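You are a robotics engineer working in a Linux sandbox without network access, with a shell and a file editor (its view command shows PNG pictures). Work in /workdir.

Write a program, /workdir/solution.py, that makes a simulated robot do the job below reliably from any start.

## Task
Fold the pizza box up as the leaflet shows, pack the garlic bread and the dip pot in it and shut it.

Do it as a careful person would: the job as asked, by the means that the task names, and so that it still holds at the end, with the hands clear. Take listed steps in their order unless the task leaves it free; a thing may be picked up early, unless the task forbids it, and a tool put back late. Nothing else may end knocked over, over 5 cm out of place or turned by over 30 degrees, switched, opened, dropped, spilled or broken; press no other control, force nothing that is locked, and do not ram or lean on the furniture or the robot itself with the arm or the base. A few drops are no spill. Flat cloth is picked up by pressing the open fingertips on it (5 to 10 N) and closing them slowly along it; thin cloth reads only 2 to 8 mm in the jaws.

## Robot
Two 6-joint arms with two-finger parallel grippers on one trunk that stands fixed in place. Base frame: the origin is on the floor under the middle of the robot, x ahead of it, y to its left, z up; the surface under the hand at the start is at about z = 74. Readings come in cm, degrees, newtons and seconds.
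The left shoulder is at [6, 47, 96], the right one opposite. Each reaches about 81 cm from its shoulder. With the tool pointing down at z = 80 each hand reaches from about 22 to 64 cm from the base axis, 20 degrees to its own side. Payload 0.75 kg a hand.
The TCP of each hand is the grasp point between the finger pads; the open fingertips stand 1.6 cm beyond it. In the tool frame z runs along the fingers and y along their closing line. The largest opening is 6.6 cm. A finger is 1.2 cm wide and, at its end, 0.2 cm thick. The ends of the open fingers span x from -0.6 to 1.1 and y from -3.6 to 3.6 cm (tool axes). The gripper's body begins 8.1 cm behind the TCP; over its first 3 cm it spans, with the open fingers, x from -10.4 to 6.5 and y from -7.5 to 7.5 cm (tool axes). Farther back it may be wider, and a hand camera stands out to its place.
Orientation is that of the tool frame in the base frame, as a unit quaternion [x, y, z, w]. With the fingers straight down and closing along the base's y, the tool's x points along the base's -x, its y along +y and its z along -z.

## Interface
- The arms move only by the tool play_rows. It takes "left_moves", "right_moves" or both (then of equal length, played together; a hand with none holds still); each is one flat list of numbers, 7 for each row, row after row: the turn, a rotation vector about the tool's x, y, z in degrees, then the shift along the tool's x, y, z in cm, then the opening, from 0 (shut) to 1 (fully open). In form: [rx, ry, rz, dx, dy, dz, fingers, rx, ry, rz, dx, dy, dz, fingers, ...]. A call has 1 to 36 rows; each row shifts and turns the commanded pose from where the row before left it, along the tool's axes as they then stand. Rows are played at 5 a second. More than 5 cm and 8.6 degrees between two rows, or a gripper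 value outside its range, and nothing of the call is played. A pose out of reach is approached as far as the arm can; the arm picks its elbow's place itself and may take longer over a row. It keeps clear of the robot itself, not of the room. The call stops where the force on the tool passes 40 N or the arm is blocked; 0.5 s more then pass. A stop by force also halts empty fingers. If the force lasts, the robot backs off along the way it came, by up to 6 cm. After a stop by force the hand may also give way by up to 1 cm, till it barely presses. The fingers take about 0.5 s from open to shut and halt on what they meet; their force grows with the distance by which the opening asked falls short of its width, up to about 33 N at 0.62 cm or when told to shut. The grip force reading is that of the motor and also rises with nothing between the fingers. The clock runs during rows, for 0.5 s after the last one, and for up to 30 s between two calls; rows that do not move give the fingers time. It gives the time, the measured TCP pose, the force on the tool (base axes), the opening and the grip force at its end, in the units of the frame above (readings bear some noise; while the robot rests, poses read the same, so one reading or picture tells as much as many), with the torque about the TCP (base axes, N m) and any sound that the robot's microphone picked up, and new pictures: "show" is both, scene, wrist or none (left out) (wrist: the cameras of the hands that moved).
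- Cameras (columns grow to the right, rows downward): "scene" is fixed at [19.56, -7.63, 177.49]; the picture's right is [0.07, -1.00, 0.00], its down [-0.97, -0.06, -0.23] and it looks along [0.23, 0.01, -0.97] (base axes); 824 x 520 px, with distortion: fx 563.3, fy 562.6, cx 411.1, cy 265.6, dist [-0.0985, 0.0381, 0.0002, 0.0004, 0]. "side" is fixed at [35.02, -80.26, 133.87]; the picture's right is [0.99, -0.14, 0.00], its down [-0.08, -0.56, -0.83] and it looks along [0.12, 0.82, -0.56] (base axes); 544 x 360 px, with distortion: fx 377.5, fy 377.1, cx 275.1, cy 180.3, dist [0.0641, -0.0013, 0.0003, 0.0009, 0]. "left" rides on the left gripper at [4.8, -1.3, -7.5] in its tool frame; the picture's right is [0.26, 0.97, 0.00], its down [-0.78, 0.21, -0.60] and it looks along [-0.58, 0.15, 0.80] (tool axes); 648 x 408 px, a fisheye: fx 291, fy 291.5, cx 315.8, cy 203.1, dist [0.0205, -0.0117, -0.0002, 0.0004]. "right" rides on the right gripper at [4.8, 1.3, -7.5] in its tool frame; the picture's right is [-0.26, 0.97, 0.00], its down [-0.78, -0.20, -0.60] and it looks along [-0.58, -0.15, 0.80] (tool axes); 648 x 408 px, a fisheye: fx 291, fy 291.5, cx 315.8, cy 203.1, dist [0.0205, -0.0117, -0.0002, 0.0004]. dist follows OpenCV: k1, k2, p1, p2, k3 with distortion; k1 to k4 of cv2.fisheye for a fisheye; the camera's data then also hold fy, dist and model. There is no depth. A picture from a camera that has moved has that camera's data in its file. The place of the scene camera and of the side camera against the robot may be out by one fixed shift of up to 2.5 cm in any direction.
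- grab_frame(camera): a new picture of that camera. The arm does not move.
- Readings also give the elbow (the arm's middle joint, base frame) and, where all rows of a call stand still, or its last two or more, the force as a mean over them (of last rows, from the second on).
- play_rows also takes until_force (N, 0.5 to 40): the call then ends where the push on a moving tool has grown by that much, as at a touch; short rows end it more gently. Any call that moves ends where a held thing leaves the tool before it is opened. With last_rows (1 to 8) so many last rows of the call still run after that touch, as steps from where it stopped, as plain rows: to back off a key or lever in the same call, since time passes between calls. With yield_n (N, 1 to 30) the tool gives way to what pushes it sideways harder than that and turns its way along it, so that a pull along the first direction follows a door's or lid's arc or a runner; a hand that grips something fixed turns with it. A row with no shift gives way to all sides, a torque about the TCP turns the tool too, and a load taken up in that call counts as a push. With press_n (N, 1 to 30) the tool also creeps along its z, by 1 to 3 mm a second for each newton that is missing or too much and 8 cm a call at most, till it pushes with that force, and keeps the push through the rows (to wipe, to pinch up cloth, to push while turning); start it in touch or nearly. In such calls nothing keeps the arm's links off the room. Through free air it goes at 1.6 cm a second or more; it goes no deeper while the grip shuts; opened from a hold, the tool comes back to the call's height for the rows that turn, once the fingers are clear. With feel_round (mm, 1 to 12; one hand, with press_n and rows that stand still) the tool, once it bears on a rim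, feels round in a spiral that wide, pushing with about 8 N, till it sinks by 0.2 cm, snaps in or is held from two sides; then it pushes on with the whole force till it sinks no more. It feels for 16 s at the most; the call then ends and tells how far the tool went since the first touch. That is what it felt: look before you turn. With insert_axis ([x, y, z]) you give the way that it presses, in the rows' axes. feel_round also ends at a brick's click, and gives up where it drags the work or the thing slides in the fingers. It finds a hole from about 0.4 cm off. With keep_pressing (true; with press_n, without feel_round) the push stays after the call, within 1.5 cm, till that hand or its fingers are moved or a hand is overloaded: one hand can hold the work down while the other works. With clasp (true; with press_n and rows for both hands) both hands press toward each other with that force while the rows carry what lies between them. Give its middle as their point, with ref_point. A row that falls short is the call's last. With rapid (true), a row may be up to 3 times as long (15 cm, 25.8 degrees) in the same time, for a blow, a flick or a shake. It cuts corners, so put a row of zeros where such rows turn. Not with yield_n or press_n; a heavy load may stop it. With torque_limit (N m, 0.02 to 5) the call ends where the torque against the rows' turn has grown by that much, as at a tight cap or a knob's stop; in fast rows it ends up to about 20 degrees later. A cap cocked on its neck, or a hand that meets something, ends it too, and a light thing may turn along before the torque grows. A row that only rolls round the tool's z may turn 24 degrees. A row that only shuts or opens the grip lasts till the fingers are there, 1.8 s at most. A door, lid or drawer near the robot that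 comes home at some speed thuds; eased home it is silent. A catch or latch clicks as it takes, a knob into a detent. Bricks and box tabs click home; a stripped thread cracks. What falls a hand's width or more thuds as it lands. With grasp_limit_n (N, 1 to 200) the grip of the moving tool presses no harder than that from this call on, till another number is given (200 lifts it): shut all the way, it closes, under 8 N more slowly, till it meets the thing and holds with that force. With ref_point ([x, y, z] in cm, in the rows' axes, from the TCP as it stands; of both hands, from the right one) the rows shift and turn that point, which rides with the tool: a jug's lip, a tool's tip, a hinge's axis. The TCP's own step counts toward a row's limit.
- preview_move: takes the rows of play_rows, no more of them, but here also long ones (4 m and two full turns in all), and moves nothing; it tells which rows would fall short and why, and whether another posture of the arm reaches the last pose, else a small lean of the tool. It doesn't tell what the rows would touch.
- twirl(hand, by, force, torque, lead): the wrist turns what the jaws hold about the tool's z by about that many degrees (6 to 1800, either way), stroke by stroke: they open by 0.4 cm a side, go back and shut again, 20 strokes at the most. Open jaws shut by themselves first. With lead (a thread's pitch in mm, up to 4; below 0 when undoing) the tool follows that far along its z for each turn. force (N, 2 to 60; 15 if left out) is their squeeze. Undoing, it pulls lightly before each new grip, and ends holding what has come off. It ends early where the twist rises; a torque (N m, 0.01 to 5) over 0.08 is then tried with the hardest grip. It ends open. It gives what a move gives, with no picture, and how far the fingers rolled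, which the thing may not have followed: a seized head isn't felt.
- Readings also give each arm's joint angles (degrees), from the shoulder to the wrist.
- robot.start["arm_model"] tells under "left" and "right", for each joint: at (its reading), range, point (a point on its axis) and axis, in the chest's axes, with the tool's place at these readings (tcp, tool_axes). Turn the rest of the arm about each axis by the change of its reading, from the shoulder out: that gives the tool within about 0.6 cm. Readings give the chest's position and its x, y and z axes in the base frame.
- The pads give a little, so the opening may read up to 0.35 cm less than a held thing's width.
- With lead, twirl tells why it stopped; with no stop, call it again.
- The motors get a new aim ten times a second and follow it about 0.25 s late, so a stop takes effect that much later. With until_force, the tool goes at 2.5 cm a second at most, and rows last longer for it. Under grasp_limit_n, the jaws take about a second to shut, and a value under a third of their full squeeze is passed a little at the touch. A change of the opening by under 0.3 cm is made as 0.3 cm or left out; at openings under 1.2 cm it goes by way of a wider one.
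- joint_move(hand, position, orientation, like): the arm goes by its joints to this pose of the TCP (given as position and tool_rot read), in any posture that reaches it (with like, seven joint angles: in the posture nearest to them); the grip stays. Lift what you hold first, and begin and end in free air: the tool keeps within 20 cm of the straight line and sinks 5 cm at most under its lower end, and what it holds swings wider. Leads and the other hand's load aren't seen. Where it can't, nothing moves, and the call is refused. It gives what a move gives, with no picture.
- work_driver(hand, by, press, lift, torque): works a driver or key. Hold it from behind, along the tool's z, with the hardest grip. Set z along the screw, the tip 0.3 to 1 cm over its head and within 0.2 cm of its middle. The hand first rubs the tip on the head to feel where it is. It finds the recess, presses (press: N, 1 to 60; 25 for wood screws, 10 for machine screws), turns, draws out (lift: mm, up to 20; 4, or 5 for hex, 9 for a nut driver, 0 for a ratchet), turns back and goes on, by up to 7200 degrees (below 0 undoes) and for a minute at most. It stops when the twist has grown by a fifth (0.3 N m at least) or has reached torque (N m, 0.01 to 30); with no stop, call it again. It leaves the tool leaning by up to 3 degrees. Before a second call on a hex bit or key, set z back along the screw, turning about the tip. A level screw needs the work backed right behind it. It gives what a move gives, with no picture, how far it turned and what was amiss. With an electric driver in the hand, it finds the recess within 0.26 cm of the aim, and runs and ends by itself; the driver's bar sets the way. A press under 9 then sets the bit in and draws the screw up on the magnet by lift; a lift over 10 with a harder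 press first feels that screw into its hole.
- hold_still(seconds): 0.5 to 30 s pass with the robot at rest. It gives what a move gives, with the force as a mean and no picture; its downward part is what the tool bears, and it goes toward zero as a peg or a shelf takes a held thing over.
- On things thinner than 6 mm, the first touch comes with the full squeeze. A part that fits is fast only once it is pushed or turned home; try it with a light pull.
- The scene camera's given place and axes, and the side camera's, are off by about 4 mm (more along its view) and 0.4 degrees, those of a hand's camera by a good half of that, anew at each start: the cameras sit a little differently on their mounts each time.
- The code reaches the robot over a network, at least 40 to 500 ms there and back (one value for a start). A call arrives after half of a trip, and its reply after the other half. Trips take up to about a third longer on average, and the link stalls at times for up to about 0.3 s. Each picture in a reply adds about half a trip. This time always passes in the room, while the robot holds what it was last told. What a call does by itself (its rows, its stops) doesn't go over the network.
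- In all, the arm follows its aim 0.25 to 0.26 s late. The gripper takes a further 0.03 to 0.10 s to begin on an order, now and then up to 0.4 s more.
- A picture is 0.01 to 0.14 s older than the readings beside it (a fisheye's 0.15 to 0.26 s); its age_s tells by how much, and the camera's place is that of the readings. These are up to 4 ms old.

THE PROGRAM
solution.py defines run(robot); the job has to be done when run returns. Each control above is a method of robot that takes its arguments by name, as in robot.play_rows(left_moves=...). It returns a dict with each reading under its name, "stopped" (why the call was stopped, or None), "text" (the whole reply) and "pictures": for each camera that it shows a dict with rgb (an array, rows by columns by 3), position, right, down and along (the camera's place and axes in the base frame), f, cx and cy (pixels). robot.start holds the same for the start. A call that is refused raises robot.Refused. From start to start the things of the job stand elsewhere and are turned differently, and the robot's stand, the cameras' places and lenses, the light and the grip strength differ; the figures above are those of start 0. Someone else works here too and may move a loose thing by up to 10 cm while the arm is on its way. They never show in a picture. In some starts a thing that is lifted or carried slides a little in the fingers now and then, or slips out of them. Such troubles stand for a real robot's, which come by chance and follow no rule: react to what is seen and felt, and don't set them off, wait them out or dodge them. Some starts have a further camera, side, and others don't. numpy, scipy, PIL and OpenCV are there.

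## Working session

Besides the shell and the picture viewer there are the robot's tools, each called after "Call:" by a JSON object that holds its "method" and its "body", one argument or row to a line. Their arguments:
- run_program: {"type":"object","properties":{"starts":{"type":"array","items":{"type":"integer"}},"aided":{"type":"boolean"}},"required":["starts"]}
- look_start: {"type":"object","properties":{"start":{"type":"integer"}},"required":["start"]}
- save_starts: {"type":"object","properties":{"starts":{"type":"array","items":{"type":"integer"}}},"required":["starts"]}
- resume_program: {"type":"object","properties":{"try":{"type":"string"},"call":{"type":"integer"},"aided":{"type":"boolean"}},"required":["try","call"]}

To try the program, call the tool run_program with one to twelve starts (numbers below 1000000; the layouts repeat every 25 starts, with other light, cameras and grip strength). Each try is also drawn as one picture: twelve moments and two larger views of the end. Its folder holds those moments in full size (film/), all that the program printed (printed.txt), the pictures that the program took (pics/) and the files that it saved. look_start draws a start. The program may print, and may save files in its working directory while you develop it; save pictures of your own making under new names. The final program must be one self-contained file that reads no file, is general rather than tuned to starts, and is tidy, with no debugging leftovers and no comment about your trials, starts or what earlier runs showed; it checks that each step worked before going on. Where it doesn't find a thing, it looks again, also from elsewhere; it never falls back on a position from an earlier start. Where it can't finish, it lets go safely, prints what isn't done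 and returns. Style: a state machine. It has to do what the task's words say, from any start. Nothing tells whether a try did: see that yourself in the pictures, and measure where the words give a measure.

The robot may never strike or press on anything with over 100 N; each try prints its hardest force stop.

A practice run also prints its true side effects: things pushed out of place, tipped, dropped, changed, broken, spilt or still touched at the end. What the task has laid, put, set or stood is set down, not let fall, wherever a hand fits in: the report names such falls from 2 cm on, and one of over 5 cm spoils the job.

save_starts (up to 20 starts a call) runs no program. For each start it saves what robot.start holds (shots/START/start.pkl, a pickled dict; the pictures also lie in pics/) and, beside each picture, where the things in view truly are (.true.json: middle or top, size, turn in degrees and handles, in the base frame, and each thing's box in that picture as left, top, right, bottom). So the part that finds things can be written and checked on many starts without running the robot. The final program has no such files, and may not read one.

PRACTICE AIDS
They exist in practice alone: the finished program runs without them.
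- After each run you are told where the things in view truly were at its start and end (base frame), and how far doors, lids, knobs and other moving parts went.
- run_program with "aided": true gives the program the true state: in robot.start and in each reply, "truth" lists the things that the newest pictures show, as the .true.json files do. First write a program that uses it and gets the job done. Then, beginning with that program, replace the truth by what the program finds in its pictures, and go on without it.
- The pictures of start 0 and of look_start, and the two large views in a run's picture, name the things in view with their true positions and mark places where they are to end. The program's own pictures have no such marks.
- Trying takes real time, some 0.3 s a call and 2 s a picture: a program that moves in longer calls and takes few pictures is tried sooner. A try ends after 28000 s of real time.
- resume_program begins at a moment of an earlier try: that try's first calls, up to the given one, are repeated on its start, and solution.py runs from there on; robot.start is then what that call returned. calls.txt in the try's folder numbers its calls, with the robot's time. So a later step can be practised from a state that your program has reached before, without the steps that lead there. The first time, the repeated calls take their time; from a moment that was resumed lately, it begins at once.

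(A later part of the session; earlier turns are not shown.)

Call:
{"method": "run_program", "body": {
  "starts": [121,122,123,124,133,137]
}}

```text
start 121: the program ran to its end; ended at 1217 s after 680 calls; force stops 6, the hardest at 40 N; side effects: none; picture: runs/135_start121/film.png
truly, at the start (base frame, cm): pizza box middle [40.0, -16.8, 74.1], turned -13.0 degrees; garlic bread middle [57.3, 31.0, 75.2], turned 162.0 degrees; pizza box inside top [40.0, -16.6, 74.3], turned -13.0 degrees; dip pot middle [52.8, -48.9, 75.1], turned 44.0 degrees; pizza box inner wall middle [36.0, -34.0, 74.1], turned to 0.0 degrees (shut 90.0, open 0.0); pizza box wall top middle [36.6, -31.3, 74.1], turned to -0.0 degrees (shut 90.0, open 0.0); pizza box front wall middle [37.2, -28.6, 74.1], turned to -0.0 degrees (shut 90.0, open 0.0); pizza box left front ear middle [25.9, -26.1, 74.1], turned to -0.0 degrees (shut 90.0, open 0.0); pizza box left back ear middle [31.4, -2.4, 74.1], turned to 0.0 degrees (shut 90.0, open 0.0); pizza box right front ear middle [48.5, -31.3, 74.1], turned to -0.0 degrees (shut 90.0, open 0.0); pizza box left lid wing middle [35.1, 9.1, 74.1], turned to 0.0 degrees (shut 90.0, open 0.0); pizza box left side middle [28.7, -14.1, 74.1], turned to 0.0 degrees (shut 90.0, open 0.0); pizza box back wall middle [42.7, -5.0, 74.1], turned to -0.0 degrees (shut 90.0, open 0.0); pizza box right side middle [51.3, -19.4, 74.1], turned to 0.0 degrees (shut 90.0, open 0.0); pizza box lid middle [45.4, 6.3, 74.1], turned to 0.0 degrees (shut 90.0, open 0.0); pizza box lid flap middle [47.9, 17.2, 74.1], turned to 0.0 degrees (shut 90.0, open 0.0)
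truly, at the end (base frame, cm): pizza box middle [38.2, -1.8, 74.1], turned 5.0 degrees; pizza box inside top [38.1, -1.7, 74.3], turned 5.0 degrees; pizza box wall top middle [38.9, -11.2, 79.1], turned to 90.4 degrees (shut 90.0, open 0.0); pizza box front wall middle [39.0, -11.5, 76.6], turned to 89.4 degrees (shut 90.0, open 0.0); pizza box inner wall middle [38.9, -10.8, 76.6], turned to 88.8 degrees (shut 90.0, open 0.0); pizza box left side middle [29.0, -2.6, 76.6], turned to 89.6 degrees (shut 90.0, open 0.0); pizza box left lid wing middle [29.8, -2.1, 76.8], turned to 101.2 degrees (shut 90.0, open 0.0); pizza box back wall middle [37.3, 7.9, 76.6], turned to 87.6 degrees (shut 90.0, open 0.0); pizza box lid middle [38.1, -1.1, 78.7], turned to 94.4 degrees (shut 90.0, open 0.0); pizza box right lid wing middle [46.4, -0.7, 76.8], turned to 101.3 degrees (shut 90.0, open 0.0); pizza box right side middle [47.3, -1.1, 76.6], turned to 89.6 degrees (shut 90.0, open 0.0)
truly, parts that move: pizza box inner wall turns from 90 (shut) to 0 (open) degrees: 0 at the start, -0.1 to 108.5 on the way, 88.8 at the end; pizza box wall top turns from 90 (shut) to 0 (open) degrees: -0 at the start, -0.1 to 121.1 on the way, 90.4 at the end; pizza box front wall turns from 90 (shut) to 0 (open) degrees: -0 at the start, -0.3 to 90.8 on the way, 89.4 at the end; pizza box left front ear turns from 90 (shut) to 0 (open) degrees: -0 at the start, -27.9 to 148.7 on the way, 89.6 at the end; pizza box left back ear turns from 90 (shut) to 0 (open) degrees: 0 at the start, -26.6 to 152.9 on the way, 89.4 at the end; pizza box right front ear turns from 90 (shut) to 0 (open) degrees: -0 at the start, -35.1 to 143.1 on the way, 89.6 at the end; pizza box left lid wing turns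 from 90 (shut) to 0 (open) degrees: 0 at the start, 0 to 172 on the way, 101.2 at the end; pizza box left side turns from 90 (shut) to 0 (open) degrees: 0 at the start, 0 to 146.2 on the way, 89.6 at the end
The box is folded, packed and shut.

start 122: the program ran to its end; ended at 1029 s after 606 calls; force stops 0; side effects: none; picture: runs/135_start122/film.png
truly, at the start (base frame, cm): pizza box middle [39.2, 5.0, 74.1], turned 49.0 degrees; garlic bread middle [36.6, 51.8, 75.2], turned 55.0 degrees; pizza box inside top [39.1, 5.1, 74.3], turned 49.0 degrees; dip pot middle [27.2, -31.1, 75.1], turned 58.0 degrees; pizza box left side middle [31.6, -3.8, 74.1], turned to 0.0 degrees (shut 90.0, open 0.0); pizza box right lid wing middle [28.1, 28.8, 74.1], turned to 0.0 degrees (shut 90.0, open 0.0); pizza box right back ear middle [37.8, 21.7, 74.1], turned to 0.0 degrees (shut 90.0, open 0.0); pizza box left back ear middle [22.5, 4.2, 74.1], turned to 0.0 degrees (shut 90.0, open 0.0); pizza box lid middle [21.4, 20.6, 74.1], turned to -0.0 degrees (shut 90.0, open 0.0); pizza box back wall middle [30.1, 13.0, 74.1], turned to -0.0 degrees (shut 90.0, open 0.0); pizza box left front ear middle [40.8, -11.8, 74.1], turned to -0.0 degrees (shut 90.0, open 0.0); pizza box front wall middle [48.4, -3.0, 74.1], turned to -0.0 degrees (shut 90.0, open 0.0); pizza box right side middle [46.9, 13.7, 74.1], turned to -0.0 degrees (shut 90.0, open 0.0); pizza box lid flap middle [13.0, 27.9, 74.1], turned to -0.0 degrees (shut 90.0, open 0.0); pizza box wall top middle [50.5, -4.8, 74.1], turned to 0.0 degrees (shut 90.0, open 0.0); pizza box left lid wing middle [14.1, 12.8, 74.1], turned to 0.0 degrees (shut 90.0, open 0.0)
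truly, at the end (base frame, cm): pizza box middle [38.6, -0.9, 74.1], turned 3.0 degrees; pizza box inside top [38.5, -0.7, 74.3], turned 3.0 degrees; pizza box wall top middle [39.0, -10.2, 79.0], turned to 92.4 degrees (shut 90.0, open 0.0); pizza box front wall middle [39.0, -10.5, 76.6], turned to 89.4 degrees (shut 90.0, open 0.0); pizza box inner wall middle [39.0, -9.8, 76.6], turned to 86.8 degrees (shut 90.0, open 0.0); pizza box lid flap middle [39.0, -9.4, 76.4], turned to 85.2 degrees (shut 90.0, open 0.0); pizza box left side middle [29.4, -1.3, 76.6], turned to 89.6 degrees (shut 90.0, open 0.0); pizza box back wall middle [38.1, 8.9, 76.6], turned to 87.6 degrees (shut 90.0, open 0.0); pizza box left lid wing middle [30.2, -0.9, 76.8], turned to 101.2 degrees (shut 90.0, open 0.0); pizza box lid middle [38.5, -0.2, 78.7], turned to 94.5 degrees (shut 90.0, open 0.0); pizza box right lid wing middle [46.8, 0.0, 76.8], turned to 101.3 degrees (shut 90.0, open 0.0); pizza box right side middle [47.7, -0.4, 76.6], turned to 90.4 degrees (shut 90.0, open 0.0)
truly, parts that move: pizza box left side turns from 90 (shut) to 0 (open) degrees: 0 at the start, 0 to 148.5 on the way, 89.6 at the end; pizza box right lid wing turns from 90 (shut) to 0 (open) degrees: 0 at the start, 0 to 172 on the way, 101.3 at the end; pizza box right back ear turns from 90 (shut) to 0 (open) degrees: 0 at the start, -67.5 to 151.7 on the way, 90 at the end; pizza box left back ear turns from 90 (shut) to 0 (open) degrees: 0 at the start, -34 to 150.2 on the way, 89.5 at the end; pizza box lid turns from 90 (shut) to 0 (open) degrees: -0 at the start, -1 to 94.5 on the way, 94.5 at the end; pizza box back wall turns from 90 (shut) to 0 (open) degrees: -0 at the start, -2 to 90.5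 on the way, 87.6 at the end; pizza box left front ear turns from 90 (shut) to 0 (open) degrees: -0 at the start, -35.6 to 144.9 on the way, 89.6 at the end; pizza box front wall turns from 90 (shut) to 0 (open) degrees: -0 at the start, -0 to 90.7 on the way, 89.4 at the end
The box is folded, packed and shut.

start 123: the program ran to its end; ended at 1032 s after 622 calls; force stops 1, the hardest at 40 N; side effects: none; picture: runs/135_start123/film.png
truly, at the start (base frame, cm): pizza box middle [47.4, -8.0, 74.1], turned 19.0 degrees; garlic bread middle [59.2, 31.2, 75.2], turned -9.0 degrees; pizza box inside top [47.3, -7.8, 74.3], turned 19.0 degrees; dip pot middle [43.5, -39.7, 75.1], turned -32.0 degrees; pizza box left lid wing middle [29.4, 11.2, 74.1], turned to 0.0 degrees (shut 90.0, open 0.0); pizza box lid middle [39.5, 14.4, 74.1], turned to 0.0 degrees (shut 90.0, open 0.0); pizza box left side middle [36.4, -11.9, 74.1], turned to 0.0 degrees (shut 90.0, open 0.0); pizza box left back ear middle [32.4, -0.5, 74.1], turned to 0.0 degrees (shut 90.0, open 0.0); pizza box lid flap middle [35.8, 24.9, 74.1], turned to 0.0 degrees (shut 90.0, open 0.0); pizza box back wall middle [43.4, 3.4, 74.1], turned to -0.0 degrees (shut 90.0, open 0.0); pizza box left front ear middle [40.5, -23.4, 74.1], turned to -0.0 degrees (shut 90.0, open 0.0); pizza box right lid wing middle [49.4, 18.2, 74.1], turned to 0.0 degrees (shut 90.0, open 0.0); pizza box right back ear middle [54.3, 7.2, 74.1], turned to 0.0 degrees (shut 90.0, open 0.0); pizza box front wall middle [51.4, -19.4, 74.1], turned to -0.0 degrees (shut 90.0, open 0.0); pizza box wall top middle [52.4, -22.1, 74.1], turned to -0.0 degrees (shut 90.0, open 0.0); pizza box inner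 wall middle [53.3, -24.7, 74.1], turned to 0.0 degrees (shut 90.0, open 0.0)
truly, at the end (base frame, cm): pizza box middle [37.4, -1.8, 74.1], turned 4.0 degrees; pizza box inside top [37.4, -1.6, 74.3], turned 4.0 degrees; pizza box wall top middle [38.1, -11.1, 79.0], turned to 90.7 degrees (shut 90.0, open 0.0); pizza box front wall middle [38.1, -11.5, 76.6], turned to 89.4 degrees (shut 90.0, open 0.0); pizza box inner wall middle [38.0, -10.7, 76.6], turned to 88.4 degrees (shut 90.0, open 0.0); pizza box lid flap middle [38.0, -10.3, 76.4], turned to 85.4 degrees (shut 90.0, open 0.0); pizza box left side middle [28.2, -2.5, 76.6], turned to 89.6 degrees (shut 90.0, open 0.0); pizza box left lid wing middle [29.0, -2.0, 76.8], turned to 100.9 degrees (shut 90.0, open 0.0); pizza box back wall middle [36.7, 7.9, 76.6], turned to 87.7 degrees (shut 90.0, open 0.0); pizza box lid middle [37.3, -1.1, 78.7], turned to 94.4 degrees (shut 90.0, open 0.0); pizza box right side middle [46.5, -1.1, 76.6], turned to 90.8 degrees (shut 90.0, open 0.0)
truly, parts that move: pizza box left lid wing turns from 90 (shut) to 0 (open) degrees: 0 at the start, 0 to 172 on the way, 100.9 at the end; pizza box lid turns from 90 (shut) to 0 (open) degrees: 0 at the start, -0.3 to 94.4 on the way, 94.4 at the end; pizza box left side turns from 90 (shut) to 0 (open) degrees: 0 at the start, 0 to 148.4 on the way, 89.6 at the end; pizza box left back ear turns from 90 (shut) to 0 (open) degrees: 0 at the start, -32.5 to 149.6 on the way, 89.4 at the end; pizza box lid flap turns from 90 (shut) to 0 (open) degrees: 0 at the start, -0.4 to 108 on the way, 85.4 at the end; pizza box back wall turns from 90 (shut) to 0 (open) degrees: -0 at the start, -1.1 to 90.5 on the way, 87.7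 at the end; pizza box left front ear turns from 90 (shut) to 0 (open) degrees: -0 at the start, -34.7 to 144.3 on the way, 89.6 at the end; pizza box right lid wing turns from 90 (shut) to 0 (open) degrees: 0 at the start, 0 to 172 on the way, 101.8 at the end
The box is folded, packed and shut.

start 124: the program ran to its end; ended at 1090 s after 624 calls; force stops 0; side effects: none; picture: runs/135_start124/film.png
truly, at the start (base frame, cm): pizza box middle [48.7, -4.5, 74.1], turned 5.0 degrees; garlic bread middle [40.9, 42.0, 75.2], turned -24.0 degrees; pizza box inside top [48.7, -4.4, 74.3], turned 5.0 degrees; dip pot middle [57.8, -30.8, 75.1], turned 173.0 degrees; pizza box left lid wing middle [36.1, 18.5, 74.1], turned to 0.0 degrees (shut 90.0, open 0.0); pizza box left back ear middle [36.1, 6.5, 74.1], turned to 0.0 degrees (shut 90.0, open 0.0); pizza box left front ear middle [38.2, -17.7, 74.1], turned to -0.0 degrees (shut 90.0, open 0.0); pizza box left side middle [37.1, -5.5, 74.1], turned to 0.0 degrees (shut 90.0, open 0.0); pizza box lid middle [46.7, 19.1, 74.1], turned to 0.0 degrees (shut 90.0, open 0.0); pizza box back wall middle [47.7, 7.6, 74.1], turned to -0.0 degrees (shut 90.0, open 0.0); pizza box lid flap middle [45.7, 30.2, 74.1], turned to 0.0 degrees (shut 90.0, open 0.0); pizza box front wall middle [49.7, -16.6, 74.1], turned to -0.0 degrees (shut 90.0, open 0.0); pizza box wall top middle [50.0, -19.4, 74.1], turned to -0.0 degrees (shut 90.0, open 0.0); pizza box inner wall middle [50.2, -22.1, 74.1], turned to 0.0 degrees (shut 90.0, open 0.0); pizza box right lid wing middle [57.2, 20.3, 74.1], turned to 0.0 degrees (shut 90.0, open 0.0); pizza box right back ear middle [59.2, 8.5, 74.1], turned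 to 0.0 degrees (shut 90.0, open 0.0)
truly, at the end (base frame, cm): pizza box middle [37.8, -2.1, 74.1], turned 3.0 degrees; pizza box inside top [37.8, -1.9, 74.3], turned 3.0 degrees; pizza box wall top middle [38.4, -11.4, 79.0], turned to 92.0 degrees (shut 90.0, open 0.0); pizza box front wall middle [38.4, -11.8, 76.6], turned to 89.4 degrees (shut 90.0, open 0.0); pizza box inner wall middle [38.3, -11.0, 76.6], turned to 87.2 degrees (shut 90.0, open 0.0); pizza box lid flap middle [38.3, -10.6, 76.4], turned to 85.2 degrees (shut 90.0, open 0.0); pizza box left side middle [28.7, -2.6, 76.6], turned to 89.6 degrees (shut 90.0, open 0.0); pizza box left lid wing middle [29.4, -2.1, 76.8], turned to 99.5 degrees (shut 90.0, open 0.0); pizza box back wall middle [37.3, 7.7, 76.6], turned to 87.6 degrees (shut 90.0, open 0.0); pizza box lid middle [37.8, -1.4, 78.7], turned to 94.4 degrees (shut 90.0, open 0.0); pizza box right side middle [46.9, -1.6, 76.6], turned to 90.5 degrees (shut 90.0, open 0.0)
truly, parts that move: pizza box left lid wing turns from 90 (shut) to 0 (open) degrees: 0 at the start, 0 to 169.7 on the way, 99.5 at the end; pizza box left back ear turns from 90 (shut) to 0 (open) degrees: 0 at the start, -14.6 to 150.5 on the way, 89.4 at the end; pizza box left front ear turns from 90 (shut) to 0 (open) degrees: -0 at the start, -19.6 to 146.6 on the way, 89.6 at the end; pizza box left side turns from 90 (shut) to 0 (open) degrees: 0 at the start, 0 to 143.2 on the way, 89.6 at the end; pizza box lid turns from 90 (shut) to 0 (open) degrees: 0 at the start, -0.3 to 94.5 on the way, 94.4 at the end; pizza box back wall turns from 90 (shut) to 0 (open) degrees: -0 at the start, -1.2 to 90.5 on the way, 87.6 at the end; pizza box lid flap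 turns from 90 (shut) to 0 (open) degrees: 0 at the start, 0 to 112.6 on the way, 85.2 at the end; pizza box front wall turns from 90 (shut) to 0 (open) degrees: -0 at the start, -0.3 to 91 on the way, 89.4 at the end
The box is folded, packed and shut.

start 133: the program ran to its end; ended at 1040 s after 693 calls; force stops 1, the hardest at 51 N; side effects: none; picture: runs/135_start133/film.png
truly, at the start (base frame, cm): pizza box middle [43.6, 6.7, 74.1], turned 178.0 degrees; garlic bread middle [45.6, 40.9, 75.2], turned -121.0 degrees; pizza box inside top [43.6, 6.5, 74.3], turned 178.0 degrees; dip pot middle [56.0, -35.7, 75.1], turned 123.0 degrees; pizza box lid middle [42.8, -17.0, 74.1], turned to 0.0 degrees (shut 90.0, open 0.0); pizza box right lid wing middle [32.2, -17.0, 74.1], turned to 0.0 degrees (shut 90.0, open 0.0); pizza box back wall middle [43.2, -5.4, 74.1], turned to -0.0 degrees (shut 90.0, open 0.0); pizza box right back ear middle [31.6, -5.0, 74.1], turned to 0.0 degrees (shut 90.0, open 0.0); pizza box lid flap middle [42.4, -28.2, 74.1], turned to 0.0 degrees (shut 90.0, open 0.0); pizza box left lid wing middle [53.4, -17.7, 74.1], turned to 0.0 degrees (shut 90.0, open 0.0); pizza box left back ear middle [54.8, -5.8, 74.1], turned to 0.0 degrees (shut 90.0, open 0.0); pizza box right front ear middle [32.4, 19.3, 74.1], turned to -0.0 degrees (shut 90.0, open 0.0); pizza box right side middle [32.0, 7.1, 74.1], turned to 0.0 degrees (shut 90.0, open 0.0); pizza box front wall middle [44.0, 18.8, 74.1], turned to -0.0 degrees (shut 90.0, open 0.0); pizza box wall top middle [44.1, 21.6, 74.1], turned to -0.0 degrees (shut 90.0, open 0.0); pizza box inner wall middle [44.2, 24.3, 74.1], turned to 0.0 degrees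 (shut 90.0, open 0.0)
truly, at the end (base frame, cm): pizza box middle [37.9, 1.6, 74.1], turned 176.0 degrees; pizza box inside top [37.9, 1.4, 74.3], turned 176.0 degrees; pizza box wall top middle [38.5, 10.9, 79.1], turned to 89.2 degrees (shut 90.0, open 0.0); pizza box front wall middle [38.5, 11.2, 76.6], turned to 89.4 degrees (shut 90.0, open 0.0); pizza box inner wall middle [38.4, 10.5, 76.6], turned to 90.2 degrees (shut 90.0, open 0.0); pizza box right side middle [28.8, 2.1, 76.6], turned to 90.1 degrees (shut 90.0, open 0.0); pizza box back wall middle [37.3, -8.2, 76.6], turned to 87.6 degrees (shut 90.0, open 0.0); pizza box right lid wing middle [29.5, 1.6, 76.8], turned to 100.9 degrees (shut 90.0, open 0.0); pizza box lid middle [37.8, 0.9, 78.7], turned to 94.5 degrees (shut 90.0, open 0.0); pizza box left side middle [47.0, 1.0, 76.6], turned to 89.9 degrees (shut 90.0, open 0.0)
truly, parts that move: pizza box lid turns from 90 (shut) to 0 (open) degrees: 0 at the start, -0.3 to 94.5 on the way, 94.5 at the end; pizza box right lid wing turns from 90 (shut) to 0 (open) degrees: 0 at the start, 0 to 172 on the way, 100.9 at the end; pizza box back wall turns from 90 (shut) to 0 (open) degrees: -0 at the start, -1.2 to 90.5 on the way, 87.6 at the end; pizza box right back ear turns from 90 (shut) to 0 (open) degrees: 0 at the start, -35.3 to 149.3 on the way, 89.4 at the end; pizza box lid flap turns from 90 (shut) to 0 (open) degrees: 0 at the start, 0 to 108.4 on the way, 85 at the end; pizza box left lid wing turns from 90 (shut) to 0 (open) degrees: 0 at the start, 0 to 172 on the way, 101.5 at the end; pizza box left back ear turns from 90 (shut) to 0 (open) degrees: 0 at the start, -33.9 to 147.7 on the way, 90 at the end; pizza box right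 front ear turns from 90 (shut) to 0 (open) degrees: -0 at the start, -37.9 to 145 on the way, 89.6 at the end
Setback in locking the front wall: the front wall does not come up.
Setback in locking the front wall: the robot stopped.
The box is folded, packed and shut.

start 137: the program ran to its end; ended at 1027 s after 660 calls; force stops 2, the hardest at 40 N; side effects: none; picture: runs/135_start137/film.png
truly, at the start (base frame, cm): pizza box middle [38.7, 10.7, 74.1], turned 167.0 degrees; garlic bread middle [61.0, 38.2, 75.2], turned 97.0 degrees; pizza box inside top [38.7, 10.5, 74.3], turned 167.0 degrees; dip pot middle [40.5, -35.7, 75.1], turned -162.0 degrees; pizza box right lid wing middle [22.8, -10.3, 74.1], turned to 0.0 degrees (shut 90.0, open 0.0); pizza box lid middle [33.2, -12.4, 74.1], turned to 0.0 degrees (shut 90.0, open 0.0); pizza box right back ear middle [24.6, 1.6, 74.1], turned to 0.0 degrees (shut 90.0, open 0.0); pizza box back wall middle [35.9, -1.1, 74.1], turned to -0.0 degrees (shut 90.0, open 0.0); pizza box lid flap middle [30.7, -23.3, 74.1], turned to 0.0 degrees (shut 90.0, open 0.0); pizza box left lid wing middle [43.5, -15.2, 74.1], turned to 0.0 degrees (shut 90.0, open 0.0); pizza box left back ear middle [47.2, -3.8, 74.1], turned to 0.0 degrees (shut 90.0, open 0.0); pizza box right side middle [27.4, 13.3, 74.1], turned to 0.0 degrees (shut 90.0, open 0.0); pizza box left side middle [50.0, 8.0, 74.1], turned to 0.0 degrees (shut 90.0, open 0.0)
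truly, at the end (base frame, cm): pizza box middle [37.6, 2.7, 74.1], turned 175.0 degrees; pizza box inside top [37.6, 2.5, 74.3], turned 175.0 degrees; pizza box wall top middle [38.4, 12.0, 79.0], turned to 92.6 degrees (shut 90.0, open 0.0); pizza box front wall middle [38.4, 12.3, 76.6], turned to 89.4 degrees (shut 90.0, open 0.0); pizza box inner wall middle [38.4, 11.6, 76.6], turned to 86.5 degrees (shut 90.0, open 0.0); pizza box lid flap middle [38.3, 11.2, 76.4], turned to 85.3 degrees (shut 90.0, open 0.0); pizza box right side middle [28.5, 3.5, 76.6], turned to 89.6 degrees (shut 90.0, open 0.0); pizza box right lid wing middle [29.3, 3.0, 76.8], turned to 101.0 degrees (shut 90.0, open 0.0); pizza box back wall middle [36.8, -7.0, 76.6], turned to 87.6 degrees (shut 90.0, open 0.0); pizza box lid middle [37.6, 2.0, 78.7], turned to 94.4 degrees (shut 90.0, open 0.0); pizza box left side middle [46.7, 1.9, 76.6], turned to 90.3 degrees (shut 90.0, open 0.0)
truly, parts that move: pizza box right lid wing turns from 90 (shut) to 0 (open) degrees: 0 at the start, 0 to 172 on the way, 101 at the end; pizza box lid turns from 90 (shut) to 0 (open) degrees: 0 at the start, -0.8 to 94.5 on the way, 94.4 at the end; pizza box right back ear turns from 90 (shut) to 0 (open) degrees: 0 at the start, -19.6 to 150.8 on the way, 89.4 at the end; pizza box back wall turns from 90 (shut) to 0 (open) degrees: -0 at the start, -1.8 to 90.5 on the way, 87.6 at the end; pizza box lid flap turns from 90 (shut) to 0 (open) degrees: 0 at the start, 0 to 112.5 on the way, 85.3 at the end; pizza box left lid wing turns from 90 (shut) to 0 (open) degrees: 0 at the start, 0 to 172 on the way, 101.6 at the end; pizza box left back ear turns from 90 (shut) to 0 (open) degrees: 0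 at the start, -57.7 to 151.1 on the way, 90 at the end; pizza box right side turns from 90 (shut) to 0 (open) degrees: 0 at the start, 0 to 144.2 on the way, 89.6 at the end
The box is folded, packed and shut.
```

```bash
cd /workdir && ls runs/135_start121 runs/135_start121/film | head -40; for s in 121 123 133 137; do echo == $s; grep -n -i -E "stop|force" runs/135_start$s/calls.txt | cut -c1-260 | head -20; done; sed -n 100,104p runs/135_start121/calls.txt | cut -c1-300
```

```text
runs/135_start121:
calls.txt
film
film.png
pics
printed.txt
solution.py

runs/135_start121/film:
00_0s.png
01_101s.png
02_267s.png
03_527s.png
04_682s.png
05_788s.png
06_891s.png
07_1023s.png
08_1079s.png
09_1112s.png
10_1172s.png
11_1217s.png
== 121
== 123
== 133
== 137
100 147.7 s grab_frame
101 148.2 s grab_frame
102 148.7 s grab_frame
103 150.8 s play_rows
104 152.5 s play_rows
```

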